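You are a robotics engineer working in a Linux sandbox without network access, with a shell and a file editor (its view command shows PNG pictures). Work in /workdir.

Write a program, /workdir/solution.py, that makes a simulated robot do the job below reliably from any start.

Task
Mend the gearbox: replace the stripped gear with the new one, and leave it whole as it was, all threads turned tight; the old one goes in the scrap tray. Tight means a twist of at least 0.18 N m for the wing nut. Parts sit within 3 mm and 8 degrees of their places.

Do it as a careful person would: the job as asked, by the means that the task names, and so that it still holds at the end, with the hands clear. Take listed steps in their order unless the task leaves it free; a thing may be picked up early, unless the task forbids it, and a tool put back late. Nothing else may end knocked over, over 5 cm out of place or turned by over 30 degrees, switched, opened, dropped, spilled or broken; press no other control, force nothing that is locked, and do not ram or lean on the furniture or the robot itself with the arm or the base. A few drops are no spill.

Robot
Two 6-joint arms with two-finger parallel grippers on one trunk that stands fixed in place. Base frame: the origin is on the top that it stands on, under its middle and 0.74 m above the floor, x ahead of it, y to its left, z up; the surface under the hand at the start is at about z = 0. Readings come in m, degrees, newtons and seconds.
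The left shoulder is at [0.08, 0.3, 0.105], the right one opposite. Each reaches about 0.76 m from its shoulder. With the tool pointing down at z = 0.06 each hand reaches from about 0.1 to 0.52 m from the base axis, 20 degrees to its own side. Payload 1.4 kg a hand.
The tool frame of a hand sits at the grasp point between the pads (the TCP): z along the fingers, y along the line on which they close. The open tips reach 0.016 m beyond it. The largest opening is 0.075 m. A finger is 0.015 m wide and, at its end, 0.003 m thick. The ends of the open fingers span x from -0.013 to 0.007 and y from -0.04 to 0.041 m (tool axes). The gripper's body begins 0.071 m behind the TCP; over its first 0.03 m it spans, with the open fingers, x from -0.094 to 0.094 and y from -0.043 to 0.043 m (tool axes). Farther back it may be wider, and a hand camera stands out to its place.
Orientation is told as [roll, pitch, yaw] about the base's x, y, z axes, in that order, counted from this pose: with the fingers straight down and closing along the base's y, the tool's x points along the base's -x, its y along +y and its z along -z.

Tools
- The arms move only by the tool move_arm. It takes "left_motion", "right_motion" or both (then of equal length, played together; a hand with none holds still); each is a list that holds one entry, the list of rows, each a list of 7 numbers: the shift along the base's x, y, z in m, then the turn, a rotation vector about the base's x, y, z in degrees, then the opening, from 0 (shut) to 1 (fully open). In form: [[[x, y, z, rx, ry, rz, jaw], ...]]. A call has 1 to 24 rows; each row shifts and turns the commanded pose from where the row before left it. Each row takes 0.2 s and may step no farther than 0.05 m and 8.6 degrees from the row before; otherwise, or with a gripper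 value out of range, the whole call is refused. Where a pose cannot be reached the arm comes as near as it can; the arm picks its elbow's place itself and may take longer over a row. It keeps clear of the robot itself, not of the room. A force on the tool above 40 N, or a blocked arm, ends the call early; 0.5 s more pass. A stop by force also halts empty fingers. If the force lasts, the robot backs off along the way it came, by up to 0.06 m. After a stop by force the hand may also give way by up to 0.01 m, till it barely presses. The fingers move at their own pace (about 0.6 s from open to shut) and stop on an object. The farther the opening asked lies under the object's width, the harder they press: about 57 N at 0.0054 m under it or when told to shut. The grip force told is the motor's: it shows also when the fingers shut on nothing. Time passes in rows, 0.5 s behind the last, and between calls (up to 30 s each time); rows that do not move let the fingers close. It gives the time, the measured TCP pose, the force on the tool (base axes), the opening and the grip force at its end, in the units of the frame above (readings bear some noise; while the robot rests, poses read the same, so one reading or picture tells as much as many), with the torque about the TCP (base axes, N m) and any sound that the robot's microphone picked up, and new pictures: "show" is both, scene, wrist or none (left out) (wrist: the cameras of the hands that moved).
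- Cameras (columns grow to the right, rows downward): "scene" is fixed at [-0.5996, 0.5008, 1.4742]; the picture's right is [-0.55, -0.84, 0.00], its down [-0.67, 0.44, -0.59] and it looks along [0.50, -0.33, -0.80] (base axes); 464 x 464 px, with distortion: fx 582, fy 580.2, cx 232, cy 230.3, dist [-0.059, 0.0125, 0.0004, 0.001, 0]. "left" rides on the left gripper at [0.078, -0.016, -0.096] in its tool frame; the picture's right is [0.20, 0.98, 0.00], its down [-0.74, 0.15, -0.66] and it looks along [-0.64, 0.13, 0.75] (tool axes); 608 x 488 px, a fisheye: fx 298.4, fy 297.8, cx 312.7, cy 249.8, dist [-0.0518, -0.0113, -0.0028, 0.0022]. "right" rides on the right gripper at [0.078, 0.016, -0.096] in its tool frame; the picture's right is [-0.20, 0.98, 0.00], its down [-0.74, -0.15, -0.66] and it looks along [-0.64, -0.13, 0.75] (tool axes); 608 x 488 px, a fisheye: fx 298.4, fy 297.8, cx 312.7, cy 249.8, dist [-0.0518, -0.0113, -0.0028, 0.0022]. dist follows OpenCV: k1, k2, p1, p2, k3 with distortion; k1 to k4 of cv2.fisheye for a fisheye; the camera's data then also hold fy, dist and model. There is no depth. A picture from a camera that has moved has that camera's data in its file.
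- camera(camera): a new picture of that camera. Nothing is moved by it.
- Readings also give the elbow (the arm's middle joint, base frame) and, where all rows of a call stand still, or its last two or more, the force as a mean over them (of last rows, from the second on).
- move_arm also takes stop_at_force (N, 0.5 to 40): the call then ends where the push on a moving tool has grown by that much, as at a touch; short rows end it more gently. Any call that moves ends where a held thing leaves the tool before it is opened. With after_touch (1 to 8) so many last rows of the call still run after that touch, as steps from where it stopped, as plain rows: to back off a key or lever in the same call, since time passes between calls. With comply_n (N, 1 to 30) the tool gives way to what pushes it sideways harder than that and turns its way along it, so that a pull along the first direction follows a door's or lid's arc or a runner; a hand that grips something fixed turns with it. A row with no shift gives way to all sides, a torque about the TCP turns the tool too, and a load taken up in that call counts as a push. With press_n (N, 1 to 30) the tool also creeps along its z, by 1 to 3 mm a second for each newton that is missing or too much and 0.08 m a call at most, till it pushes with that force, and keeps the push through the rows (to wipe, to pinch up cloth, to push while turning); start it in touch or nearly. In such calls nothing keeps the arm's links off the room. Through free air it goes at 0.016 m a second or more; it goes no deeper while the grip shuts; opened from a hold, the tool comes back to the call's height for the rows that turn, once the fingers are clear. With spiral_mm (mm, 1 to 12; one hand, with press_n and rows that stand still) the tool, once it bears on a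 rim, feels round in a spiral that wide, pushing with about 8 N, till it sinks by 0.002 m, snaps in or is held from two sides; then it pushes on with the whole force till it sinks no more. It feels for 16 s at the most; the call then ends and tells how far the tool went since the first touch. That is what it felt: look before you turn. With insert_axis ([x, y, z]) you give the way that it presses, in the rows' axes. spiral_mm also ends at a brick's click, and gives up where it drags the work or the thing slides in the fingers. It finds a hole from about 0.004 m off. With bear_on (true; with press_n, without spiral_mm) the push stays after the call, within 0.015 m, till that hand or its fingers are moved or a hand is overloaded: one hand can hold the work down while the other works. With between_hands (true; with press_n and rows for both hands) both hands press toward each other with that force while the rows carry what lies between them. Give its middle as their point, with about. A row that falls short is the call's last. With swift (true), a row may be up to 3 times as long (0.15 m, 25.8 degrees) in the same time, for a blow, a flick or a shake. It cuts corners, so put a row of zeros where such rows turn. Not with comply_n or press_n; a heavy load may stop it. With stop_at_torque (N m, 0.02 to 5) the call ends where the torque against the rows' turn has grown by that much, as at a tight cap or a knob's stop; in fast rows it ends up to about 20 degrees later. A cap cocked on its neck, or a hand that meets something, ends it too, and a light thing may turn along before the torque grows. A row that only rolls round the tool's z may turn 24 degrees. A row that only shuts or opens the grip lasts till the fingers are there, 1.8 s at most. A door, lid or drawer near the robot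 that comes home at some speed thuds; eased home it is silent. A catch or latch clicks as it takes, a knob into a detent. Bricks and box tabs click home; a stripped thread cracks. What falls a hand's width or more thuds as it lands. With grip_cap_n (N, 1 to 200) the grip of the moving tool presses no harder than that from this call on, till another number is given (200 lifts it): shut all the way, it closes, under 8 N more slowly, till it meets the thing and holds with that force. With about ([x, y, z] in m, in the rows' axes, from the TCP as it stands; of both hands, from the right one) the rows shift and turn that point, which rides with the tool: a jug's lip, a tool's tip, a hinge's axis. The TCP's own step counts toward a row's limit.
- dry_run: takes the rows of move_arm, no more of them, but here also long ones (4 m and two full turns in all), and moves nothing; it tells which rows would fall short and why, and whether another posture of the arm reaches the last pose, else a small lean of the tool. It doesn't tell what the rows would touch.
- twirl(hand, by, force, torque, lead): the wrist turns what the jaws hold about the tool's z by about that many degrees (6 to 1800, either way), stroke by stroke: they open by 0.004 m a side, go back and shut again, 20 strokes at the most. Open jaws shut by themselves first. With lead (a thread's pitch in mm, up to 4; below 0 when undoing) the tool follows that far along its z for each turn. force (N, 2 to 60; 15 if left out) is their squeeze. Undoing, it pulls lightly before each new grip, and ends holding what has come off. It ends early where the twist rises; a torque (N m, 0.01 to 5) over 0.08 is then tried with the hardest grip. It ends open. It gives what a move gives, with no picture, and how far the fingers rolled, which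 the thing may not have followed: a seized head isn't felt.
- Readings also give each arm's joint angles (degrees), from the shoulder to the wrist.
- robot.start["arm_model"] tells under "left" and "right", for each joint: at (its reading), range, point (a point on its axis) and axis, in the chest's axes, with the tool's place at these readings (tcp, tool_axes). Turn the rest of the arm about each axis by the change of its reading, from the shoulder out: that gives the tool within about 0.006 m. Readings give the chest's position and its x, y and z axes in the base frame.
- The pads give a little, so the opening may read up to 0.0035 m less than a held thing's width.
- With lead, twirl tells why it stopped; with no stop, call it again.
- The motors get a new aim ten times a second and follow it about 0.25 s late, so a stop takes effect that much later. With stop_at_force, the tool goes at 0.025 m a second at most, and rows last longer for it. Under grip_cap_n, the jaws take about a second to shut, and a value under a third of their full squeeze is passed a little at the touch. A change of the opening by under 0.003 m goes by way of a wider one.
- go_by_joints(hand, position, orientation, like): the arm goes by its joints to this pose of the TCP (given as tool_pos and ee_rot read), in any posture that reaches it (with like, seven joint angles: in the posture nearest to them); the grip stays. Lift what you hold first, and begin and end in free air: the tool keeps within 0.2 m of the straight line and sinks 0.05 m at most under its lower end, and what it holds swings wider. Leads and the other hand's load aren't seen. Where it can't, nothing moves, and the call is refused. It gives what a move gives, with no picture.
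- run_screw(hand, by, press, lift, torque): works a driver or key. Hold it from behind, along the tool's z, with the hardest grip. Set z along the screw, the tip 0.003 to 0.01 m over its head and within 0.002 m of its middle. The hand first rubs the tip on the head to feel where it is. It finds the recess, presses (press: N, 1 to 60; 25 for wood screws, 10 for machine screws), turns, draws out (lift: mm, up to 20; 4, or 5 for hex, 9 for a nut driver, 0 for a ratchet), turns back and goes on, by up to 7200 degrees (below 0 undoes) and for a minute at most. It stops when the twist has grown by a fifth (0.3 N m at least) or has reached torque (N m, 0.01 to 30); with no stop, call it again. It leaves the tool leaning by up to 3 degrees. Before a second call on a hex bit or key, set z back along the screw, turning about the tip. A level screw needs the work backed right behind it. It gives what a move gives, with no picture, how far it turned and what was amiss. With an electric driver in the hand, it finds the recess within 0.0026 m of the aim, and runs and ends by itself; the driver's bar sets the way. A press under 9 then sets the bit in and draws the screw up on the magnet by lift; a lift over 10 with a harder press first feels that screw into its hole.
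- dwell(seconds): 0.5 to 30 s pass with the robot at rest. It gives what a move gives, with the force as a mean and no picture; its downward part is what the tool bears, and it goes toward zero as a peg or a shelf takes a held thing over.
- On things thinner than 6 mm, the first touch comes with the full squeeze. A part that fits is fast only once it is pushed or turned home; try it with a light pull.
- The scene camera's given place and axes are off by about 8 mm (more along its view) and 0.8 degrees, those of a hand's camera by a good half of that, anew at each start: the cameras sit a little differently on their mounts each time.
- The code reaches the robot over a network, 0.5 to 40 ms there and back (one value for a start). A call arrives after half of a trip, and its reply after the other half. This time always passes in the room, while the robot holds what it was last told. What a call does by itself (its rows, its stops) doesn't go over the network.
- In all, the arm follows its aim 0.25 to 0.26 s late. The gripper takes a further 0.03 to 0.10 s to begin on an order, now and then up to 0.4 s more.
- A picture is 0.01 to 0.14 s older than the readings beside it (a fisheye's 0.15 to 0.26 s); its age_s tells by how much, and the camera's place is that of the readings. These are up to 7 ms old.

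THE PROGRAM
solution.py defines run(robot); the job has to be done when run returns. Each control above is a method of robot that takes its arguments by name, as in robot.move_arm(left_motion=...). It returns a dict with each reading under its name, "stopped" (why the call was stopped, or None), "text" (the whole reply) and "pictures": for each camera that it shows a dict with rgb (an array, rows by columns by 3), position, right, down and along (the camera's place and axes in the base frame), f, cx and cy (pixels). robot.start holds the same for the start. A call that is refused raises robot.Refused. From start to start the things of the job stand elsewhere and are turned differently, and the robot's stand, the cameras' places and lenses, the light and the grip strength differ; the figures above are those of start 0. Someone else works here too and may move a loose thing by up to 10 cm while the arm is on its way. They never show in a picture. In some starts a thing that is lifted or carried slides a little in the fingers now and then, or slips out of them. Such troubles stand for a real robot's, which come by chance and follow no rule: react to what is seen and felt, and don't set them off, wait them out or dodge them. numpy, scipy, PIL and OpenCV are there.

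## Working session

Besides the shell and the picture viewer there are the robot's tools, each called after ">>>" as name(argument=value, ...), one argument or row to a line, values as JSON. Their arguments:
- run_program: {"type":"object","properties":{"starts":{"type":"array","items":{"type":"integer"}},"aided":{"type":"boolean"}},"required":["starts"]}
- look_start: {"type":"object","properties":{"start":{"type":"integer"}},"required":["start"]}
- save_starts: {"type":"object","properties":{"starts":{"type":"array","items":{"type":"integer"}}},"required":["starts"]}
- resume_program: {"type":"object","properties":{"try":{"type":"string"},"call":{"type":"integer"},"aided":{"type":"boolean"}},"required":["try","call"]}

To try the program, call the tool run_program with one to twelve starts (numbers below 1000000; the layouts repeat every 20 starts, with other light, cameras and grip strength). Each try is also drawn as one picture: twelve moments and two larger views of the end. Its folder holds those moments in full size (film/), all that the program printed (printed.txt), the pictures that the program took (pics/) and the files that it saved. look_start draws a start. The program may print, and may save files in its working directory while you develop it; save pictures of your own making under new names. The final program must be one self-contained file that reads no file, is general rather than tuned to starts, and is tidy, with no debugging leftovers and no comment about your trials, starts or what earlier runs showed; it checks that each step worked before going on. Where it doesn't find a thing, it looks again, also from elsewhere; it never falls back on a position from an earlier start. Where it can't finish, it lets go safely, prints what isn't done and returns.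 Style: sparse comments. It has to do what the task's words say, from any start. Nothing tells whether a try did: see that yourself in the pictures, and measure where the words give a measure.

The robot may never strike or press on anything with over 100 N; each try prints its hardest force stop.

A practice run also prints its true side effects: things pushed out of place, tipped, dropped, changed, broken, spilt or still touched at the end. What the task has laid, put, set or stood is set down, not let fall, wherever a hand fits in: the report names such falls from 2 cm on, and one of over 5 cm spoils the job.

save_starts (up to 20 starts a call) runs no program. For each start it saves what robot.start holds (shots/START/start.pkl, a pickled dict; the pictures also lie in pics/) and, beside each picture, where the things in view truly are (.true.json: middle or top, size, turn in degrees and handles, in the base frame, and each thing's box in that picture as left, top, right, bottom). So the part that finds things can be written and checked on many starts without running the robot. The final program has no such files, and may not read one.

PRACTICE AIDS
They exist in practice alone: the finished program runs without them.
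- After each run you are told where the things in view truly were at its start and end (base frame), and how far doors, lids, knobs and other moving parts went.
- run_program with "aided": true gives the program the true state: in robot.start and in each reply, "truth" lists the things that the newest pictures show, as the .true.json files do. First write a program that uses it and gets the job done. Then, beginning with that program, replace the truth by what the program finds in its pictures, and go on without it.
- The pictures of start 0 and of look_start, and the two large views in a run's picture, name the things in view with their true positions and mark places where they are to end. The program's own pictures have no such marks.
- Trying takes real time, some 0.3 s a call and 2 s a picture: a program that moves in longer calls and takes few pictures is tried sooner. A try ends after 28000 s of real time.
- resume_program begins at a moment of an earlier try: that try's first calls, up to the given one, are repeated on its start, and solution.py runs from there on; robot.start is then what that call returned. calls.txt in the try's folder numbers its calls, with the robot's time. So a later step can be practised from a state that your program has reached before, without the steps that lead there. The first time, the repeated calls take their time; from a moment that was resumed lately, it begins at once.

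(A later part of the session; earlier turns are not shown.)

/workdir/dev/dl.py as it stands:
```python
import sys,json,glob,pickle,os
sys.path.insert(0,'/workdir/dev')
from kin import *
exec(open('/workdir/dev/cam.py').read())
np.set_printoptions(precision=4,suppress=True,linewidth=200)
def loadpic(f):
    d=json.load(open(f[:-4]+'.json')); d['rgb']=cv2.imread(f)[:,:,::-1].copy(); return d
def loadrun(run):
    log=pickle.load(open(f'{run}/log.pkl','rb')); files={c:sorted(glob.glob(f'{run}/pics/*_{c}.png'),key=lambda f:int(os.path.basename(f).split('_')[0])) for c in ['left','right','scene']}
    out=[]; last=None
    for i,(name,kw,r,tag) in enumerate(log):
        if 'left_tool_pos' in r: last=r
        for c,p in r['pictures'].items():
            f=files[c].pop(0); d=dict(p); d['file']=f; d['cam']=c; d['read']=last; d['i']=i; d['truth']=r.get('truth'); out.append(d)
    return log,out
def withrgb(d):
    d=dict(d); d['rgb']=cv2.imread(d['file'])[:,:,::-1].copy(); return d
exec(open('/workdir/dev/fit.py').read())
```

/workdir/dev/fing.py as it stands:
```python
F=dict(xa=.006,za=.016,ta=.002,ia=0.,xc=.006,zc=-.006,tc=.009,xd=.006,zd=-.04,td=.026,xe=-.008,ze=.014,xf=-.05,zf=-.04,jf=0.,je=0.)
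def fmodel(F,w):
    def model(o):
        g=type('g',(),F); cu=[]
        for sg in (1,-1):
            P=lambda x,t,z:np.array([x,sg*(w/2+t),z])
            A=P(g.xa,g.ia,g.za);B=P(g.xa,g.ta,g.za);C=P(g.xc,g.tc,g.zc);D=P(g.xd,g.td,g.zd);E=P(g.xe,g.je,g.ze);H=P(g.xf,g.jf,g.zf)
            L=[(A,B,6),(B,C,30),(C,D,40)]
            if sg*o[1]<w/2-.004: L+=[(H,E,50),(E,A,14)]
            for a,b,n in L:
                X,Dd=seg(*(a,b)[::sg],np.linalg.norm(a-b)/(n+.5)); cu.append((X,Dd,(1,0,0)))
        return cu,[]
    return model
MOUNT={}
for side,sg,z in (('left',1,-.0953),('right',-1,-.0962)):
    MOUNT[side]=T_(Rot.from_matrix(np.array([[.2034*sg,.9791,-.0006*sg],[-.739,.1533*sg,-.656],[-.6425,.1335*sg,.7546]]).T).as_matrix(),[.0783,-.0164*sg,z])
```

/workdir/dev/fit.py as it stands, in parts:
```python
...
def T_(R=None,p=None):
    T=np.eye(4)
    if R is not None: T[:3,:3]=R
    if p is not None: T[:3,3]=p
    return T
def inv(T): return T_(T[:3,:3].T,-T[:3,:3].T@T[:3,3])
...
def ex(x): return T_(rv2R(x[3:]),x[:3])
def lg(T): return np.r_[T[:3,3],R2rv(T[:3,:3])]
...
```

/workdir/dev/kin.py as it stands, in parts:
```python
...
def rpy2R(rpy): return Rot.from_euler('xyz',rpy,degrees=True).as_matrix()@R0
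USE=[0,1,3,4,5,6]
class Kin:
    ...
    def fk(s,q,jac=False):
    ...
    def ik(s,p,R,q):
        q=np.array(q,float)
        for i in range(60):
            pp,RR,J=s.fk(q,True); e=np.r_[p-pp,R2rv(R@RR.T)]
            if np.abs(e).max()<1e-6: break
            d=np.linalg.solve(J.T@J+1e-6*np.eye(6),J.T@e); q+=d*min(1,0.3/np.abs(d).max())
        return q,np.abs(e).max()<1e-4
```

View /tmp/m.png

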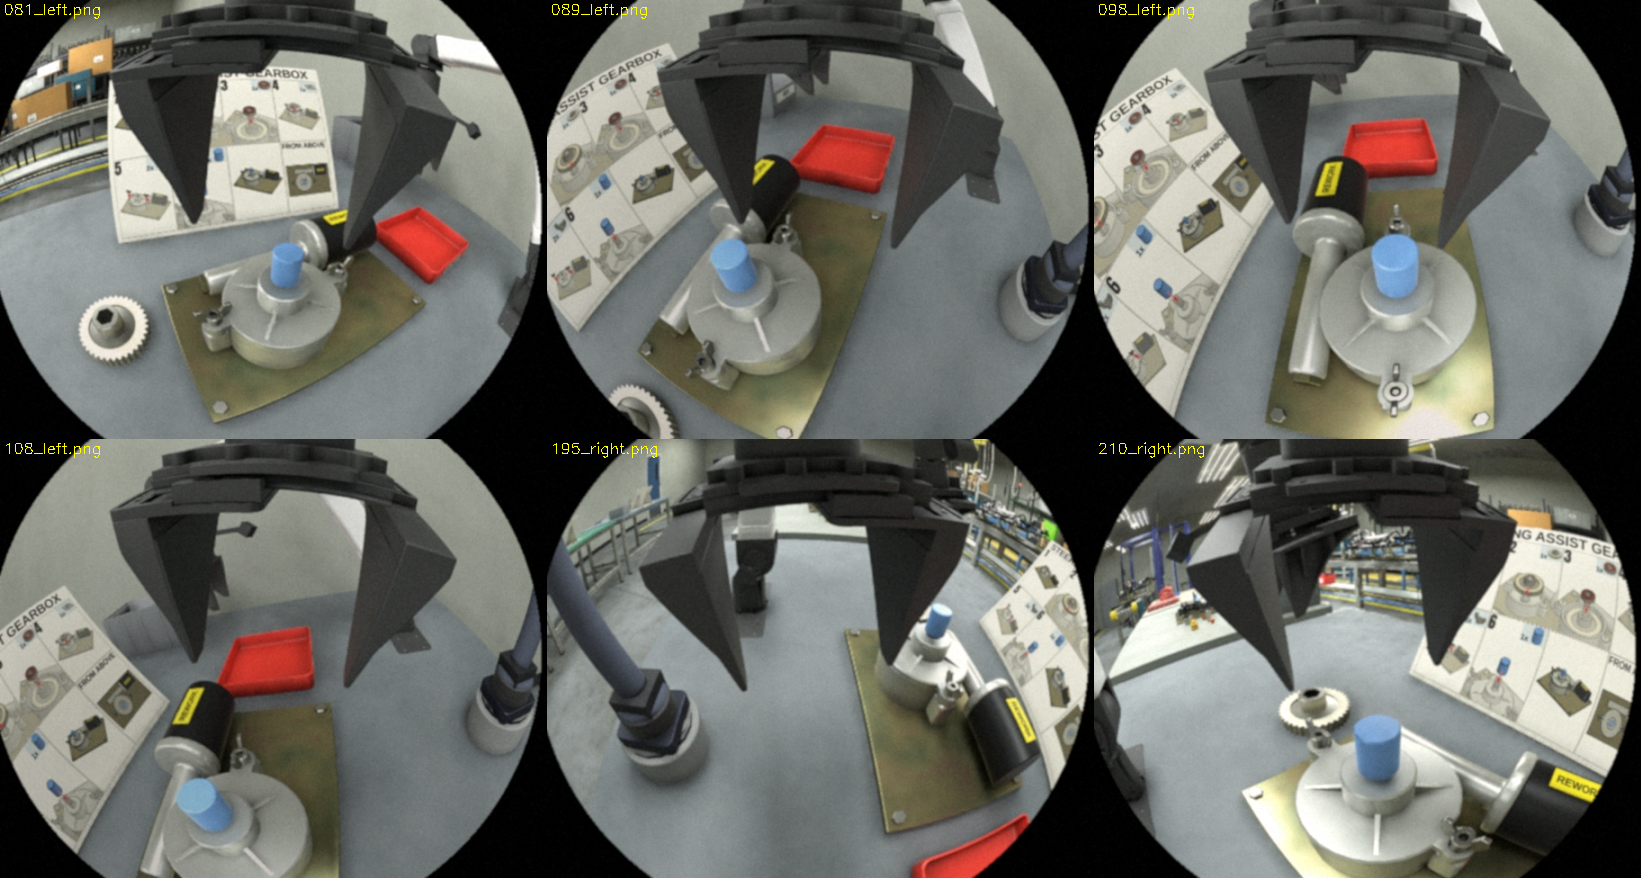

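```bash
cd /workdir; cat > /tmp/k.py <<'E'
exec(open('dev/dl.py').read())
for run in ['runs/004_start2','runs/004_start16','runs/004_start7','runs/004_start4']:
    log,pics=loadrun(run); st=log[0][2]
    for side in ['left','right']:
        K=Kin(st,side); L=[];Tq=[];D=[];qp=None
        for name,kw,r,tag in log[1:]:
            if name!='move_arm' or tag is None or tag[0]!=side: continue
            q=np.radians(np.array(r[side+'_joint angles'])[USE]); q,_=K.ik(np.array(r[side+'_tool_pos']),rpy2R(r[side+'_ee_rot']),q)
            qc,_=K.ik(tag[1],tag[2],q); J=K.fk(q,True)[2]
            if np.abs(qc-q).max()>0.06: continue
            L.append(qc-q); Tq.append(J.T@np.r_[r[side+'_force'],r[side+'_moment']]); D.append(q-(q if qp is None else qp)); qp=q
        L=np.array(L);Tq=np.array(Tq);D=np.degrees(D)
        k=[np.polyfit(L[:,j],Tq[:,j],1) for j in range(6)]
        print(run[-7:],side,'kp',np.round([a[0] for a in k],1),'t0',np.round([a[1] for a in k],2),'res',np.round([np.std(Tq[:,j]-np.polyval(k[j],L[:,j])) for j in range(6)],2))
        Ld=np.degrees(L)
        print('     up',np.round([np.median(Ld[D[:,j]>.4,j]) for j in range(6)],2),np.round([np.std(Ld[D[:,j]>.4,j]) for j in range(6)],2),'dn',np.round([np.median(Ld[D[:,j]<-.4,j]) for j in range(6)],2),np.round([np.std(Ld[D[:,j]<-.4,j]) for j in range(6)],2))
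print(log[5][2]['text']); print(log[5][2]['left_tool_pos'],log[5][2]['left_ee_rot'],log[5][2]['left_joint angles'])
print(np.degrees(K.rng))
d=pickle.load(open('dev/ba2.pkl','rb')); print(len(d),[type(x) for x in d]); print(d[1][0].keys())
E
python /tmp/k.py
```

```text
_start2 left kp [-22.1  21.  -66.7  24.9   1.8  -2.7] t0 [ 0.02  0.03 -0.22 -0.15 -0.02 -0.  ] res [0.19 0.37 0.55 0.68 0.12 0.06]
     up [0.38 0.93 0.76 0.87 0.7  0.63] [0.18 0.38 0.56 0.81 0.49 0.33] dn [-0.36 -0.85 -1.19 -0.99 -1.04 -0.77] [0.18 0.64 0.72 0.52 0.48 0.6 ]
_start2 right kp [-11.7  23.  -64.8  16.9   0.1  -2. ] t0 [-0.02  0.06 -0.15  0.    0.02 -0.01] res [0.23 0.4  0.63 0.8  0.13 0.07]
     up [0.37 0.81 0.8  1.15 0.78 0.67] [0.21 0.35 0.61 0.73 0.75 0.64] dn [-0.35 -0.76 -1.21 -1.05 -0.63 -0.72] [0.22 0.52 0.39 1.06 0.92 0.92]
start16 left kp [-17.6  19.6 -62.4  21.3   1.6  -2.8] t0 [ 0.01  0.06  0.01 -0.03 -0.03  0.01] res [0.19 0.43 0.62 0.65 0.11 0.06]
     up [0.37 0.74 0.85 0.66 0.61 0.49] [0.33 0.46 0.55 0.79 0.57 0.61] dn [-0.41 -0.91 -0.97 -1.28 -0.76 -0.78] [0.27 0.58 0.78 0.73 0.56 0.5 ]
start16 right kp [-14.4  24.3 -68.5  16.8   0.3  -1.6] t0 [-0.04  0.06 -0.12 -0.01  0.03 -0.01] res [0.21 0.4  0.6  0.73 0.13 0.07]
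     up [0.27 0.79 0.72 1.02 0.71 0.61] [0.2  0.26 0.64 0.77 0.7  0.52] dn [-0.34 -0.78 -1.12 -0.87 -0.6  -0.63] [0.21 0.49 0.36 0.95 0.85 0.87]
_start7 left kp [-17.7  21.2 -64.7  17.5   2.4  -3. ] t0 [ 0.02  0.08 -0.21 -0.13 -0.01  0.01] res [0.22 0.39 0.56 0.76 0.12 0.06]
     up [0.42 0.66 0.74 1.23 0.64 0.83] [0.18 0.44 0.81 0.77 0.48 0.57] dn [-0.23 -0.81 -1.17 -0.98 -0.68 -0.68] [0.3  0.58 0.76 0.82 0.64 0.92]
_start7 right kp [-13.3  25.9 -71.4  18.1   1.2  -1.9] t0 [-0.02  0.04 -0.21 -0.02  0.01 -0.01] res [0.2  0.41 0.58 0.74 0.11 0.06]
     up [0.24 0.89 0.81 0.87 0.72 0.91] [0.27 0.24 0.6  0.67 0.79 0.69] dn [-0.37 -0.78 -1.14 -0.82 -0.64 -0.84] [0.21 0.41 0.35 0.64 0.69 0.88]
_start4 left kp [-10.5  18.6 -73.6  20.    0.2  -2.5] t0 [ 0.02  0.01 -0.02 -0.03 -0.02  0.01] res [0.21 0.41 0.38 0.72 0.11 0.05]
     up [0.32 0.88 0.95 0.66 0.81 0.65] [0.17 0.62 0.69 0.83 0.48 0.33] dn [-0.33 -1.08 -0.91 -1.   -0.97 -0.73] [0.16 0.64 0.8  0.85 0.44 0.69]
_start4 right kp [-21.7  23.2 -70.5  21.8   0.   -2.4] t0 [-0.03  0.07 -0.15 -0.01  0.02 -0.01] res [0.2  0.4  0.48 0.73 0.13 0.06]
     up [0.22 0.86 0.7  0.88 0.76 0.72] [0.15 0.4  0.57 0.69 0.67 0.49] dn [-0.33 -0.85 -1.25 -0.65 -0.74 -0.82] [0.23 0.42 0.26 0.81 0.86 0.79]
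time_s: 6.4
left_tool_pos: [0.3648, 0.3024, 0.1745]
left_ee_rot: [-0.4, -21.2, 1.8]
left_force: [4.2, -1.4, 2.8]
left_moment: [0.08, 0.05, 0.04]
left_width: 0.075
left_grasp_force: 0.0
left_joint angles: [-0.6, -2.0, 0.0, 95.3, 65.5, 90.1, 1.1]
left_elbow: [0.0712, 0.2999, 0.3691]
right_tool_pos: [0.3975, -0.2942, 0.1244]
right_ee_rot: [0.7, 0.8, -0.3]
right_force: [0.5, 0.1, 0.5]
right_moment: [0.0, 0.01, -0.01]
right_width: 0.075
right_grasp_force: 0.0
right_joint angles: [0.5, 25.4, 0.0, 73.7, 81.7, 89.3, 0.8]
right_elbow: [0.1929, -0.2989, 0.3431]
left joints allow a turn about the tool's z of: [120.0, -120.0]
chest position: [-0.0001, 0.0, 0.1051]
chest axes: [[1.0, 0.0, 0.0], [0.0, 1.0, 0.0], [0.0, 0.0, 1.0]]
[0.3648, 0.3024, 0.1745] [-0.4, -21.2, 1.8] [-0.6, -2.0, 0.0, 95.3, 65.5, 90.1, 1.1]
[[-148.  173.]
 [ -88.  118.]
 [   2.  175.]
 [ -88.   88.]
 [   2.  178.]
 [-118.  118.]]
2 [<class 'dict'>, <class 'list'>]
dict_keys(['T', 'T0', 'd', 'sc', 'H', 'Tg', 'run', 'Tt'])
```

```bash
cd /workdir; cat > /tmp/k2.py <<'E'
exec(open('dev/dl.py').read()); exec(open('dev/fing.py').read())
from scipy.optimize import least_squares
G,V=pickle.load(open('dev/ba2.pkl','rb'))
Ff,FV=pickle.load(open('dev/fing.pkl','rb'))
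print(V[0]['run'],V[0]['d'].keys(), V[0]['Tg'])
sets={}
for v in V: sets.setdefault((v['run'],v['d']['cam']),[]).append(v)
data=[]
for (run,side),vs in sets.items():
    run=run if str(run).startswith('runs') else f'runs/004_start{run}'
    log,pics=loadrun(run); K=Kin(log[0][2],side); info={}; qp=None; sg=np.zeros(6)
    for i,(name,kw,r,tag) in enumerate(log):
        if name=='move_arm' and tag and tag[0]==side:
            q=np.radians(np.array(r[side+'_joint angles'])[USE]); q,_=K.ik(np.array(r[side+'_tool_pos']),rpy2R(r[side+'_ee_rot']),q)
            qc,_=K.ik(tag[1],tag[2],q)
            if qp is not None: sg=np.where(np.abs(q-qp)>.003,np.sign(q-qp),sg)
            qp=q; cur=(q,qc-q,sg.copy())
        if qp is not None: info[i]=cur
    s=int(run.split('start')[1]); M=[inv(f['T']) for f in FV if f['s']==s and f['side']==side][0]
    data.append((run,side,K,M,[(v['T'],v['H'],*info[v['d']['i']],v['sc']) for v in vs if v['sc']>.5 and v['d']['i'] in info],vs[0]['Tg']))
pickle.dump(data,open('/tmp/cal.pkl','wb'))
r=np.radians
for mode in ['none','lag','sign','both','nogain']:
  allr=[];X=[]
  for run,side,K,M,obs,Tg in data:
    qr=np.mean([o[2] for o in obs],0)
    sd=np.r_[[.02]*3,r([2,2,3]),r([3]*6),[.02*(mode!='nogain')+1e-9]*6,[.3*(mode in('lag','both'))+1e-9]*6,r([.25*(mode in('sign','both','nogain'))+1e-9]*6),[.003]*3,r([.5]*3)]
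    def cam(x,q,lag,sg):
        p,R=K.fk(q+x[6:12]+x[12:18]*(q-qr)+x[18:24]*lag+x[24:30]*sg); return ex(x[:6])@inv(Tg)@T_(R,p)@M@ex(x[30:36])
    def res(y,raw=False):
        x=y*sd; E=np.array([lg(cam(x,q,lag,sg)@T) for T,H,q,lag,sg,sc in obs])
        E[:,:3]+=np.cross(E[:,3:],[0,0,.09])
        if raw: return E
        return np.r_[(E/np.r_[[.0005]*3,r([.15]*3)]).ravel(),y]
    y=least_squares(res,np.zeros(36)).x; allr.append(res(y,True)); X.append(y*sd)
  E=np.vstack(allr); X=np.array(X); print(mode,E[:,:3].std(0)*1000,np.degrees(E[:,3:].std(0)))
  if mode in('lag','sign','both'):
    for n,a,b,f in [('base',0,3,1000),('brot',3,6,57.3),('off',6,12,57.3),('gain',12,18,1),('lag',18,24,1),('sign',24,30,57.3),('mnt',30,33,1000),('mrot',33,36,57.3)]: print('   ',n,X[:,a:b].mean(0)*f,X[:,a:b].std(0)*f)
E
python /tmp/k2.py
```

```text
004_start2 dict_keys(['position', 'right', 'down', 'along', 'f', 'cx', 'cy', 'fy', 'dist', 'model', 'age_s', 'file', 'cam', 'read', 'i', 'truth']) [[1.   0.   0.   0.31]
 [0.   1.   0.   0.1 ]
 [0.   0.   1.   0.  ]
 [0.   0.   0.   1.  ]]Traceback (most recent call last):
  File "/tmp/k2.py", line 11, in <module>
    log,pics=loadrun(run); K=Kin(log[0][2],side); info={}; qp=None; sg=np.zeros(6)
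             ~~~~~~~^^^^^
  File "<string>", line 9, in loadrun
FileNotFoundError: [Errno 2] No such file or directory: 'runs/004_start004_start2/log.pkl'
```

```bash
cd /workdir; sed -i "s|run=run if str(run).startswith('runs') else f'runs/004_start{run}'|run='runs/'+run|; /^print(V\[0\]/d" /tmp/k2.py; python /tmp/k2.py
```

```text
none [0.6323 0.5961 0.4783] [0.158  0.1512 0.2666]
lag [0.4055 0.4324 0.3315] [0.1133 0.1107 0.1395]
    base [ 3.224  -0.6452  2.4169] [9.9499 2.2928 3.0782]
    brot [ 0.019  -0.8358  0.1762] [0.2447 0.3926 0.4312]
    off [-0.2147  0.6477 -0.2034  1.0186 -0.2591 -0.0539] [0.5569 0.5163 0.3774 2.7638 0.9992 0.918 ]
    gain [-0.0027  0.0035  0.005  -0.0107  0.0003 -0.0035] [0.0033 0.0023 0.0029 0.0059 0.0059 0.0032]
    lag [-0.3629 -0.0665 -0.0596 -0.1292 -0.1522 -0.4073] [0.1096 0.0323 0.0281 0.0268 0.0832 0.1451]
    sign [-0.  0.  0.  0.  0. -0.] [0. 0. 0. 0. 0. 0.]
    mnt [-0.0005  0.6383  0.0494] [0.3164 1.0257 1.3246]
    mrot [-0.124   0.0654  0.067 ] [0.1392 0.0865 0.0974]
sign [0.4965 0.4747 0.3241] [0.1217 0.1264 0.1806]
    base [ 2.8927 -0.7332  2.5617] [9.8316 2.5285 2.575 ]
    brot [ 0.036  -0.7261  0.2486] [0.255  0.2884 0.3647]
    off [-0.225   0.5675 -0.0885  0.8869 -0.2252 -0.1406] [0.5455 0.4826 0.565  2.9745 0.9881 0.9122]
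    gain [-0.0019  0.0045  0.0058 -0.0069  0.0037 -0.0053] [0.0041 0.0029 0.0017 0.0065 0.008  0.0025]
    lag [ 0.  0. -0. -0. -0. -0.] [0. 0. 0. 0. 0. 0.]
    sign [-0.0668 -0.0454 -0.0453 -0.0782 -0.0505 -0.2331] [0.0494 0.0266 0.0183 0.0281 0.0284 0.0569]
    mnt [-0.0001  0.2856  0.0102] [0.4798 1.2042 1.5163]
    mrot [-0.1385  0.0808  0.0814] [0.1149 0.0744 0.0793]
both [0.3505 0.3534 0.27  ] [0.102  0.107  0.1156]
    base [ 3.3802 -0.6102  2.1733] [9.8837 2.1705 3.1071]
    brot [ 0.0271 -0.8529  0.192 ] [0.2347 0.3458 0.4033]
    off [-0.2189  0.6329 -0.245   1.0548 -0.2592 -0.0836] [0.567  0.4884 0.518  2.9014 0.9936 0.8967]
    gain [-0.001   0.0038  0.0049 -0.0093  0.0005 -0.0022] [0.0041 0.0024 0.0017 0.0067 0.0056 0.0029]
    lag [-0.2997 -0.045  -0.0438 -0.0896 -0.1343 -0.3131] [0.1517 0.0432 0.0466 0.0386 0.0628 0.1118]
    sign [-0.0344 -0.0176 -0.0112 -0.0397 -0.0455 -0.1188] [0.0718 0.0316 0.0301 0.0309 0.0211 0.0356]
    mnt [ 0.0573  0.697  -0.0703] [0.284  1.1161 1.393 ]
    mrot [-0.0799  0.058   0.0557] [0.1189 0.073  0.082 ]
nogain [0.522  0.5464 0.3798] [0.1385 0.1377 0.2081]
```

```bash
mkdir -p /workdir/src && cd /workdir/src && cat > a_geo.py <<'E'
"""Mend the gearbox: strip it, scrap the old gear, fit the new one and build it up again.

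World frame: origin on the table under the gearbox shaft, z up, the wing nuts along y, the motor toward -y.
Poses are 4x4 matrices; lengths are in metres and angles in radians unless a name says otherwise.
"""
import cv2
import numpy as np
from scipy.ndimage import gaussian_filter1d, uniform_filter1d
from scipy.spatial import ConvexHull
from scipy.spatial.transform import Rotation

DEG = np.pi / 180
UP = np.array([0., 0., 1.])
DOWN = np.diag([-1., 1., -1.])


# ---------------------------------------------------------------- geometry

def rot(v):
    return cv2.Rodrigues(np.asarray(v, float))[0]


def rotvec(R):
    return Rotation.from_matrix(R).as_rotvec()


def frame(R=None, p=None):
    T = np.eye(4)
    if R is not None:
        T[:3, :3] = R
    if p is not None:
        T[:3, 3] = p
    return T


def place(x=0., y=0., z=0., yaw=0.):
    return frame(rot([0, 0, yaw]), [x, y, z])


def inv(T):
    return frame(T[:3, :3].T, -T[:3, :3].T @ T[:3, 3])


def apply(T, X):
    return np.asarray(X, float) @ T[:3, :3].T + T[:3, 3]


def exp(x):
    return frame(rot(x[3:]), x[:3])


def log(T):
    return np.r_[T[:3, 3], rotvec(T[:3, :3])]


def blend(A, B, t):
    R = rot(t * rotvec(B[:3, :3] @ A[:3, :3].T)) @ A[:3, :3]
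    return frame(R, A[:3, 3] + t * (B[:3, 3] - A[:3, 3]))


def raised(T, dz):
    return place(z=dz) @ T


def yaw_of(T):
    return np.arctan2(T[1, 0] - T[0, 1], T[0, 0] + T[1, 1])


def lean_of(T):
    return np.arccos(np.clip(T[2, 2], -1, 1))


def wrap(a, period=2 * np.pi):
    return (a + period / 2) % period - period / 2


def norm(v):
    return float(np.linalg.norm(v))


def skew(v):
    return np.array([[0, -v[2], v[1]], [v[2], 0, -v[0]], [-v[1], v[0], 0]])


def adjoint(T):
    """Maps a small motion given in frame T to the frame that T is given in."""
    R = T[:3, :3]
    return np.block([[R, skew(T[:3, 3]) @ R], [np.zeros((3, 3)), R]])


def spread(shift, turn_deg):
    """Covariance of a pose."""
    return np.diag(np.r_[np.ones(3) * shift, np.ones(3) * turn_deg * DEG] ** 2)


class Chain:
    """The kinematics of an arm as its motors read it."""
    JOINTS = [0, 1, 3, 4, 5, 6]

    def __init__(self, start, side):
        m = start['arm_model'][side]
        chest = np.array(start['chest position'])
        self.q0 = np.radians(m['at'])[self.JOINTS]
        self.limits = np.radians(m['range'])[self.JOINTS]
        self.points = np.array(m['point'])[self.JOINTS] + chest
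        self.axes = np.array(m['axis'])[self.JOINTS]
        self.axes /= np.linalg.norm(self.axes, axis=1)[:, None]
        self.tool = frame(Rotation.from_matrix(np.transpose(m['tool_axes'])).as_matrix(), m['tcp'] + chest)

    def walk(self, q):
        R, t, axes, points = np.eye(3), np.zeros(3), [], []
        for axis, point, turn in zip(self.axes, self.points, q - self.q0):
            axes.append(R @ axis)
            points.append(R @ point + t)
            R = rot(axes[-1] * turn) @ R
            t = points[-1] - R @ point
        T = frame(R, t) @ self.tool
        return T, np.vstack([np.cross(axes, T[:3, 3] - points).T, np.transpose(axes)])

    def pose(self, q):
        return self.walk(q)[0]

    def solve(self, T, q):
        for _ in range(25):
            S, J = self.walk(q)
            e = np.r_[T[:3, 3] - S[:3, 3], cv2.Rodrigues(T[:3, :3] @ S[:3, :3].T)[0].ravel()]
            if np.abs(e).max() < 2e-5:
                return q
            d = np.linalg.solve(J.T @ J + 1e-6 * np.eye(6), J.T @ e)
            q = q + d * min(1, .4 / np.abs(d).max())
        return None

    def room(self, q):
        return min((q - self.limits[:, 0]).min(), (self.limits[:, 1] - q).min())


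E
cat > b_see.py <<'E'
# ---------------------------------------------------------------- pictures

class View:
    """A picture with its lens; T is the camera's pose in the world once that is known."""

    def __init__(self, data):
        self.rgb = np.ascontiguousarray(data['rgb'])
        R = Rotation.from_matrix(np.array([data['right'], data['down'], data['along']], float).T).as_matrix()
        self.T = frame(R, data['position'])
        self.f = np.array([data['f'], data.get('fy', data['f'])])
        self.c = np.array([data['cx'], data['cy']], float)
        self.k = np.r_[data.get('dist', []), np.zeros(5)]
        self.fisheye = data.get('model') == 'fisheye'
        h, w = self.rgb.shape[:2]
        self.blind = np.ones((h, w), np.uint8)
        self.blind[4:-4, 4:-4] = 0
        if self.fisheye:
            v, u = np.mgrid[:h, :w]
            self.blind[np.hypot(u - w / 2, v - h / 2) > w / 2 - 14] = 1
        self.smooth = cv2.GaussianBlur(self.rgb.astype(np.float32), (0, 0), .6)
        self.tones = self.smooth @ np.array([[1 / 3, .5, .7], [1 / 3, .5, -.7], [1 / 3, -1, 0]], np.float32)

    def pixels(self, X):
        """Pixels of points given in the camera's frame."""
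        k = self.k
        if self.fisheye:
            r = np.hypot(X[..., 0], X[..., 1]) + 1e-12
            t = np.minimum(np.arctan2(r, X[..., 2]), 1.5)
            t2 = t * t
            m = X[..., :2] * (t * (1 + t2 * (k[0] + t2 * (k[1] + t2 * (k[2] + t2 * k[3])))) / r)[..., None]
        else:
            z = np.maximum(X[..., 2], 1e-3)
            x, y = X[..., 0] / z, X[..., 1] / z
            r2 = np.minimum(x * x + y * y, 1.5)
            g = 1 + r2 * (k[0] + r2 * (k[1] + r2 * k[4]))
            m = np.stack([x * g + 2 * k[2] * x * y + k[3] * (r2 + 2 * x * x),
                          y * g + k[2] * (r2 + 2 * y * y) + 2 * k[3] * x * y], -1)
        return m * self.f + self.c

    def project(self, X):
        return self.pixels(apply(inv(self.T), X))

    def sample(self, image, uv):
        flat = uv.reshape(-1, 2).astype(np.float32)
        rows = np.resize(flat, (len(flat) // 1024 + 1, 1024, 2))
        out = cv2.remap(image, rows, None, cv2.INTER_LINEAR, borderMode=cv2.BORDER_REPLICATE)
        return out.reshape(-1, *image.shape[2:])[:len(flat)].reshape(*uv.shape[:-1], *image.shape[2:])

    def shows(self, uv):
        h, w = self.blind.shape
        return self.blind[np.clip(uv[..., 1], 0, h - 1).astype(int), np.clip(uv[..., 0], 0, w - 1).astype(int)] == 0

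    def block(self, X, grow=3):
        """Blinds the picture behind the convex body with these corners, given in the camera's frame."""
        t = np.linspace(0, .5, 5)[:, None, None, None]
        hull = cv2.convexHull(self.pixels(X[:, None] * t + X[None] * (1 - t)).reshape(-1, 2).round().astype(np.int32))
        cv2.fillConvexPoly(self.blind, hull, 1)
        cv2.polylines(self.blind, [hull], True, 1, 2 * grow)


def segment(a, b, step=.001, sense=None):
    a, b = np.array(a, float), np.array(b, float)
    n = max(6, int(norm(b - a) / step))
    return a + (b - a) * (np.arange(n)[:, None] + .5) / n, np.tile((b - a) / norm(b - a), (n, 1)), sense


def outline(corners, step=.001, sense=None):
    return [segment(a, b, step, sense) for a, b in zip(corners, np.roll(corners, -1, 0))]


def circle(r, z, at=(0, 0), step=.0008, sense=None):
    a = np.linspace(0, 2 * np.pi, max(16, int(2 * np.pi * r / step)), endpoint=False)
    return np.c_[at[0] + r * np.cos(a), at[1] + r * np.sin(a), z + 0 * a], np.c_[-np.sin(a), np.cos(a), 0 * a], sense


def moved(curves, T):
    return [(apply(T, X), D @ T[:3, :3].T, sense) for X, D, sense in curves]


class Drum:
    """A cylinder or cone about the z axis of frame T."""

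    def __init__(self, r, z0, z1, T=np.eye(4), top=None):
        self.r0, self.r1, self.z0, self.z1, self.T = r, r if top is None else top, z0, z1, T

    def radius(self, z):
        return self.r0 + (self.r1 - self.r0) * (z - self.z0) / (self.z1 - self.z0)

    def hides(self, eye, X, margin):
        o = apply(inv(self.T), eye)
        d = apply(inv(self.T), X) - o
        dz = np.where(np.abs(d[:, 2]) < 1e-9, 1e-9, d[:, 2])
        a, b = (self.z0 - margin - o[2]) / dz, (self.z1 + margin - o[2]) / dz
        lo, hi = np.maximum(np.minimum(a, b), 0), np.minimum(np.maximum(a, b), 1)
        P = o + d * np.clip(-(d[:, :2] @ o[:2]) / ((d[:, :2] ** 2).sum(1) + 1e-12), lo, hi)[:, None]
        return (lo < hi) & (np.hypot(P[:, 0], P[:, 1]) < self.radius(np.clip(P[:, 2], self.z0, self.z1)) + margin)

    def sides(self, eye, step=.001, sense=None):
        o = apply(inv(self.T), eye)
        ratio = self.radius(o[2]) / np.hypot(o[0], o[1])
        out = []
        for s in (1, -1) if abs(ratio) < .98 else ():
            a = np.arctan2(o[1], o[0]) + s * np.arccos(ratio)
            ends = [[r * np.cos(a), r * np.sin(a), z] for r, z in ((self.r0, self.z0), (self.r1, self.z1))]
            out.append(segment(*ends[::s], step, sense))
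        return moved(out, self.T)


class Block:
    """The convex hull of some corners."""

    def __init__(self, corners):
        self.faces = ConvexHull(corners).equations

    def hides(self, eye, X, margin):
        normals = self.faces[:, :3]
        rate = (X - eye) @ normals.T
        rate = np.where(np.abs(rate) < 1e-12, 1e-12, rate)
        t = (margin - normals @ eye - self.faces[:, 3]) / rate
        return np.maximum(np.where(rate < 0, t, 0).max(1), 0) < np.minimum(np.where(rate > 0, t, 1).min(1), 1)


def corners(xs, ys, zs):
    return np.array([[x, y, z] for x in xs for y in ys for z in zs], float)


class Edges:
    """The steps in the picture across the edges of a shape that stands at pose C in the camera's frame."""
    POOL = 5

    def __init__(self, view, shape, C, reach, others=()):
        curves = shape.curves(inv(C)[:3, 3])
        X, D = np.vstack([c[0] for c in curves]), np.vstack([c[1] for c in curves])
        curve = np.concatenate([np.full(len(c[0]), i) for i, c in enumerate(curves)])
        Xc = apply(C, X)
        uv = view.pixels(Xc)
        ok = view.shows(uv)
        for solids, S, margin in [(shape.solids, C, -.0003), *others]:
            local = apply(inv(S), Xc)
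            for solid in solids:
                ok[ok] = ~solid.hides(inv(S)[:3, 3], local[ok], margin)
        run = np.cumsum(np.r_[True, (curve[1:] != curve[:-1]) | (ok[1:] != ok[:-1])])[ok]
        X, D, Xc, uv, curve = X[ok], D[ok], Xc[ok], uv[ok], curve[ok]
        half = self.POOL // 2
        keep = np.arange(half, len(X) - half)
        keep = keep[run[keep - half] == run[keep + half]][::half]
        self.count = len(keep)
        if not self.count:
            return
        along = view.pixels(apply(C, X + D * 1e-4)) - uv
        normal = np.c_[along[:, 1], -along[:, 0]] / (np.linalg.norm(along, axis=1)[:, None] + 1e-12)
        ds = .5 if reach < 7 else 1.
        s = np.arange(-reach - 2, reach + 2.1, ds)
        tones = uniform_filter1d(view.sample(view.tones, uv[:, None] + s[:, None] * normal[:, None]), self.POOL, 0)[keep]
        slope = gaussian_filter1d(tones, .7 / ds, axis=1, order=1, mode='nearest') / ds
        step = np.linalg.norm(slope, axis=2)
        self.X, self.uv, self.normal, self.curve = X[keep], uv[keep], normal[keep], curve[keep]
        for i, (_, _, sense) in enumerate(curves):
            if sense is not None:
                step[self.curve == i] = np.maximum(slope[self.curve == i] @ np.float32(sense), 0)
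        a, b, c = step[:, :-2], step[:, 1:-1], step[:, 2:]
        self.offset = s[1:-1] + ds * np.clip(.5 * (a - c) / np.minimum(a - 2 * b + c, -1e-9), -.5, .5)
        peak = np.where((b > a) & (b >= c) & (np.abs(s[1:-1]) <= reach), b, 0) / (tones[:, 1:-1, 0] + 25)
        self.merit = peak ** 2 / (peak ** 2 + .02 ** 2) * np.sqrt(peak / (peak.max(1, keepdims=True) + 1e-9))
        rate = np.stack([((view.pixels(Xc[keep] + e * 1e-5) - self.uv) * self.normal).sum(1) for e in C[:3, :3].T], 1)
        self.J = np.c_[rate, np.cross(self.X, rate)] / 1e-5

    def match(self, x, sigma):
        merit = self.merit / (1 + ((self.offset - (self.J @ x)[:, None]) / sigma) ** 2) ** 2
        best = np.arange(self.count), merit.argmax(1)
        return self.offset[best], merit[best]


class Fit:
    """Pulls a shape onto the picture's edges. C0 and cov tell where it is expected in the camera's frame."""

    def __init__(self, view, shape, C0, cov, others=(), sigmas=(4, 2, 1.2, 1.2), start=None):
        prior = np.linalg.inv(cov)
        self.C, self.score, self.count, self.info = C0 if start is None else start, 0., 0, np.zeros((6, 6))
        for sigma in sigmas:
            edges = self.edges = Edges(view, shape, self.C, int(2 * sigma + 2), others)
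            if edges.count < 6:
                self.score = 0.
                return
            x, x0 = np.zeros(6), log(inv(C0) @ self.C)
            for _ in range(6):
                offset, weight = edges.match(x, sigma)
                weight = weight * .3 / max(1, sigma / 2) ** 2
                self.info = edges.J.T @ (edges.J * weight[:, None])
                x = np.linalg.solve(self.info + prior, edges.J.T @ (weight * offset) - prior @ x0)
            self.C = self.C @ exp(x)
            self.step, self.merit = x, edges.match(x, 1.2)[1]
            self.score, self.count = self.merit.mean(), edges.count
        self.cov = np.linalg.inv(self.info + prior)


E
cat > c_shapes.py <<'E'
# ---------------------------------------------------------------- shapes

class Fingers:
    """The fingers in the tool's frame; a point is (x, distance outward from the pad, z)."""
    TIP, HEEL = (.0068, .0002, .016), (-.0061, -.0003, .0145)
    FRONT = [(.0068, .0028, .016), (.007, .0076, -.0115), (.007, .0208, -.0431)]
    ROOT = (-.0527, .0024, -.0378)
    solids = []

    def __init__(self, width):
        self.width = width

    def points(self, side, *points):
        return np.array([[x, side * (self.width / 2 + t), z] for x, t, z in points])

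    def curves(self, eye):
        out = []
        for s in (1, -1):
            line = [self.TIP, *self.FRONT]
            if s * eye[1] < self.width / 2 - .004:
                line = [self.ROOT, self.HEEL, *line]
            P = self.points(s, *line)
            out += [segment(*(a, b)[::s], .001, (1, 0, 0)) for a, b in zip(P, P[1:])]
        return out

    def bodies(self):
        out = [corners((-.075, -.004), (-.056, .056), (-.1, -.06))]
        for s in (1, -1):
            tip, kink, knuckle = self.FRONT
            waist = [kink, (.007, 0, -.0115), (-.029, 0, -.0115), (-.029, .005, -.0115)]
            out.append(self.points(s, self.TIP, self.HEEL, tip, *waist))
            out.append(self.points(s, *waist, knuckle, self.ROOT, (.007, 0, -.043), (-.053, .02, -.04),
                                   (-.015, -.003, -.07), (-.015, .022, -.065)))
        return out


def mount(side):
    s, z = (1, -.0953) if side == 'left' else (-1, -.0962)
    axes = [[.2034 * s, .9791, -.0006 * s], [-.739, .1533 * s, -.656], [-.6425, .1335 * s, .7546]]
    return frame(Rotation.from_matrix(np.transpose(axes)).as_matrix(), [.0783, -.0164 * s, z])


LYING = np.array([[0, 1, 0], [0, 0, 1], [1, 0, 0.]])
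PLATE = (-.0848, .1147), (-.2, .1152)
PLATE_TOP = .0106
STUDS = [(0, .073), (0, -.073)]


class Gearbox:
    def __init__(self, cover=True, cap=True):
        self.cover, self.cap = cover, cap
        self.housing = Drum(.0602, PLATE_TOP, .056)
        self.motor = Drum(.0351, -.185, -.088, frame(LYING, (.0705, 0, .0466)))
        self.capd = Drum(.0134, .092, .124)
        self.solids = [self.housing, self.motor, Drum(.039, -.088, -.075, self.motor.T),
                       Drum(.015, -.075, .06, frame(LYING, (.068, 0, .04))),
                       Block(corners((-.013, .013), (-.087, .087), (PLATE_TOP, .064)))]
        self.solids += [Drum(.019, .06, .084, place(*at)) for at in STUDS]
        self.solids += [Drum(.061, .056, .0625), Drum(.0257, .0625, .0867)] if cover else [Drum(.02, .05, .08)]
        self.solids += [self.capd if cap else Drum(.011, .05, .12)]

    def curves(self, eye):
        (x0, x1), (y0, y1) = PLATE
        rim = np.array([(x0, y0), (x1, y0), (x1, y1), (x0, y1)])
        out = []
        for a, b in zip(rim, np.roll(rim, -1, 0)):
            z = .0066 if np.array([b[1] - a[1], a[0] - b[0]]) @ (eye[:2] - a) > 0 else PLATE_TOP
            out.append(segment([*a, z], [*b, z], .002, (0, -1.3, 0)[::1]))
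        out = [(X[::-1], -D, s) for X, D, s in out]
        out += [circle(.0602, PLATE_TOP, step=.0019), *self.housing.sides(eye, .0015), *self.motor.sides(eye, .002),
                *moved([circle(.0351, -.185, step=.0022)], self.motor.T),
                *outline(corners((.06, .0808), (-.1681, -.1071), [.0832])[[0, 2, 3, 1]], .0014)]
        if self.cover:
            out += [circle(.061, .0625, step=.0015), circle(.0257, .0867, step=.0012)]
        if self.cap:
            out += [circle(.0135, .124, step=.001), *self.capd.sides(eye)]
        return out


E
cat > /workdir/dev/ld.py <<'E'
import sys,json,glob,pickle,os,time
for _f in sorted(glob.glob('/workdir/src/[a-e]_*.py')): exec(compile(open(_f).read(),_f,'exec'))
np.set_printoptions(precision=4,suppress=True,linewidth=200)
def loadpic(f):
    d=json.load(open(f[:-4]+'.json')); d['rgb']=cv2.imread(f)[:,:,::-1].copy(); return d
def shot(s): return pickle.load(open(f'/workdir/shots/{s}/start.pkl','rb'))
def truth(s):
    out={}
    for c in ['left','right','scene']:
        for t in json.load(open(f'/workdir/shots/{s}/pics/000_{c}.true.json'))['things']: out.setdefault(t['name'],t); out[t['name']].update(t)
    return out
def draw(view,fits=(),sc=2,blind=False,flip=True,crop=None,shapes=(),gam=1):
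    rgb=view.rgb if gam==1 else (255*(view.rgb/255.)**gam).astype(np.uint8)
    im=cv2.resize(rgb[:,:,::-1],None,fx=sc,fy=sc,interpolation=cv2.INTER_CUBIC)
    if blind:
        c,_=cv2.findContours(cv2.resize(view.blind,None,fx=sc,fy=sc,interpolation=cv2.INTER_NEAREST),cv2.RETR_LIST,cv2.CHAIN_APPROX_NONE); cv2.drawContours(im,c,-1,(255,255,0),1)
    for F in fits:
        if F is None or not F.count or not F.edges.count: continue
        e=F.edges
        for u,w in zip(view.pixels(apply(F.C,e.X)),F.merit):
            p=(u+.5)*sc-.5; cv2.circle(im,tuple((p*8).astype(int)),8,(0,255,0) if w>.3 else (0,0,255),-1,cv2.LINE_AA,3)
    for X in shapes:
        for u in view.project(X):
            p=(u+.5)*sc-.5; cv2.circle(im,tuple((p*8).astype(int)),6,(255,0,255),-1,cv2.LINE_AA,3)
    if crop is not None:
        (u,v),h=crop; im=cv2.getRectSubPix(im,(int(2*h*sc),int(2*h*sc)),(float((u+.5)*sc-.5),float((v+.5)*sc-.5)))
    return np.ascontiguousarray(im[::-1,::-1]) if flip and view.fisheye else im
def sheet(ims,cols,out='/tmp/m.png',names=None):
    h=max(i.shape[0] for i in ims); w=max(i.shape[1] for i in ims); rows=(len(ims)+cols-1)//cols
    M=np.zeros((rows*h,cols*w,3),np.uint8)
    for k,i in enumerate(ims):
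        i=i.copy()
        if names: cv2.putText(i,str(names[k]),(3,14),0,.5,(0,255,255),1)
        M[k//cols*h:k//cols*h+i.shape[0],k%cols*w:k%cols*w+i.shape[1]]=i
    cv2.imwrite(out,M)
E
cd /workdir; cat > /tmp/t.py <<'E'
exec(open('dev/ld.py').read())
ims=[]
for f,w in [('runs/005_start2/pics/000_left.png',.075)]+[(f,w) for f,w in zip(sorted(glob.glob('runs/005_start2/pics/0*_left.png'))[2:7:2],[.075*.7,.075*.25,0])]:
    v=View(loadpic(f)); M=mount('left')
    if w==.075:
        cov=adjoint(M)@spread([.003,.003,.007],.5)@adjoint(M).T
        t=time.time(); F=Fit(v,Fingers(w),inv(M),cov,sigmas=(8,4,2,1.2,1.2)); print(F.score,time.time()-t,log(inv(M)@inv(F.C)))
    for b in Fingers(w).bodies(): v.block(apply(F.C,b))
    ims.append(draw(v,[F] if w==.075 else [],1.2,True,gam=.6))
sheet(ims,2)
E
python /tmp/t.py
```

```text
0.9351518974837577 0.01636505126953125 [ 0.0021 -0.0064  0.0021  0.0023  0.003   0.0029]
```

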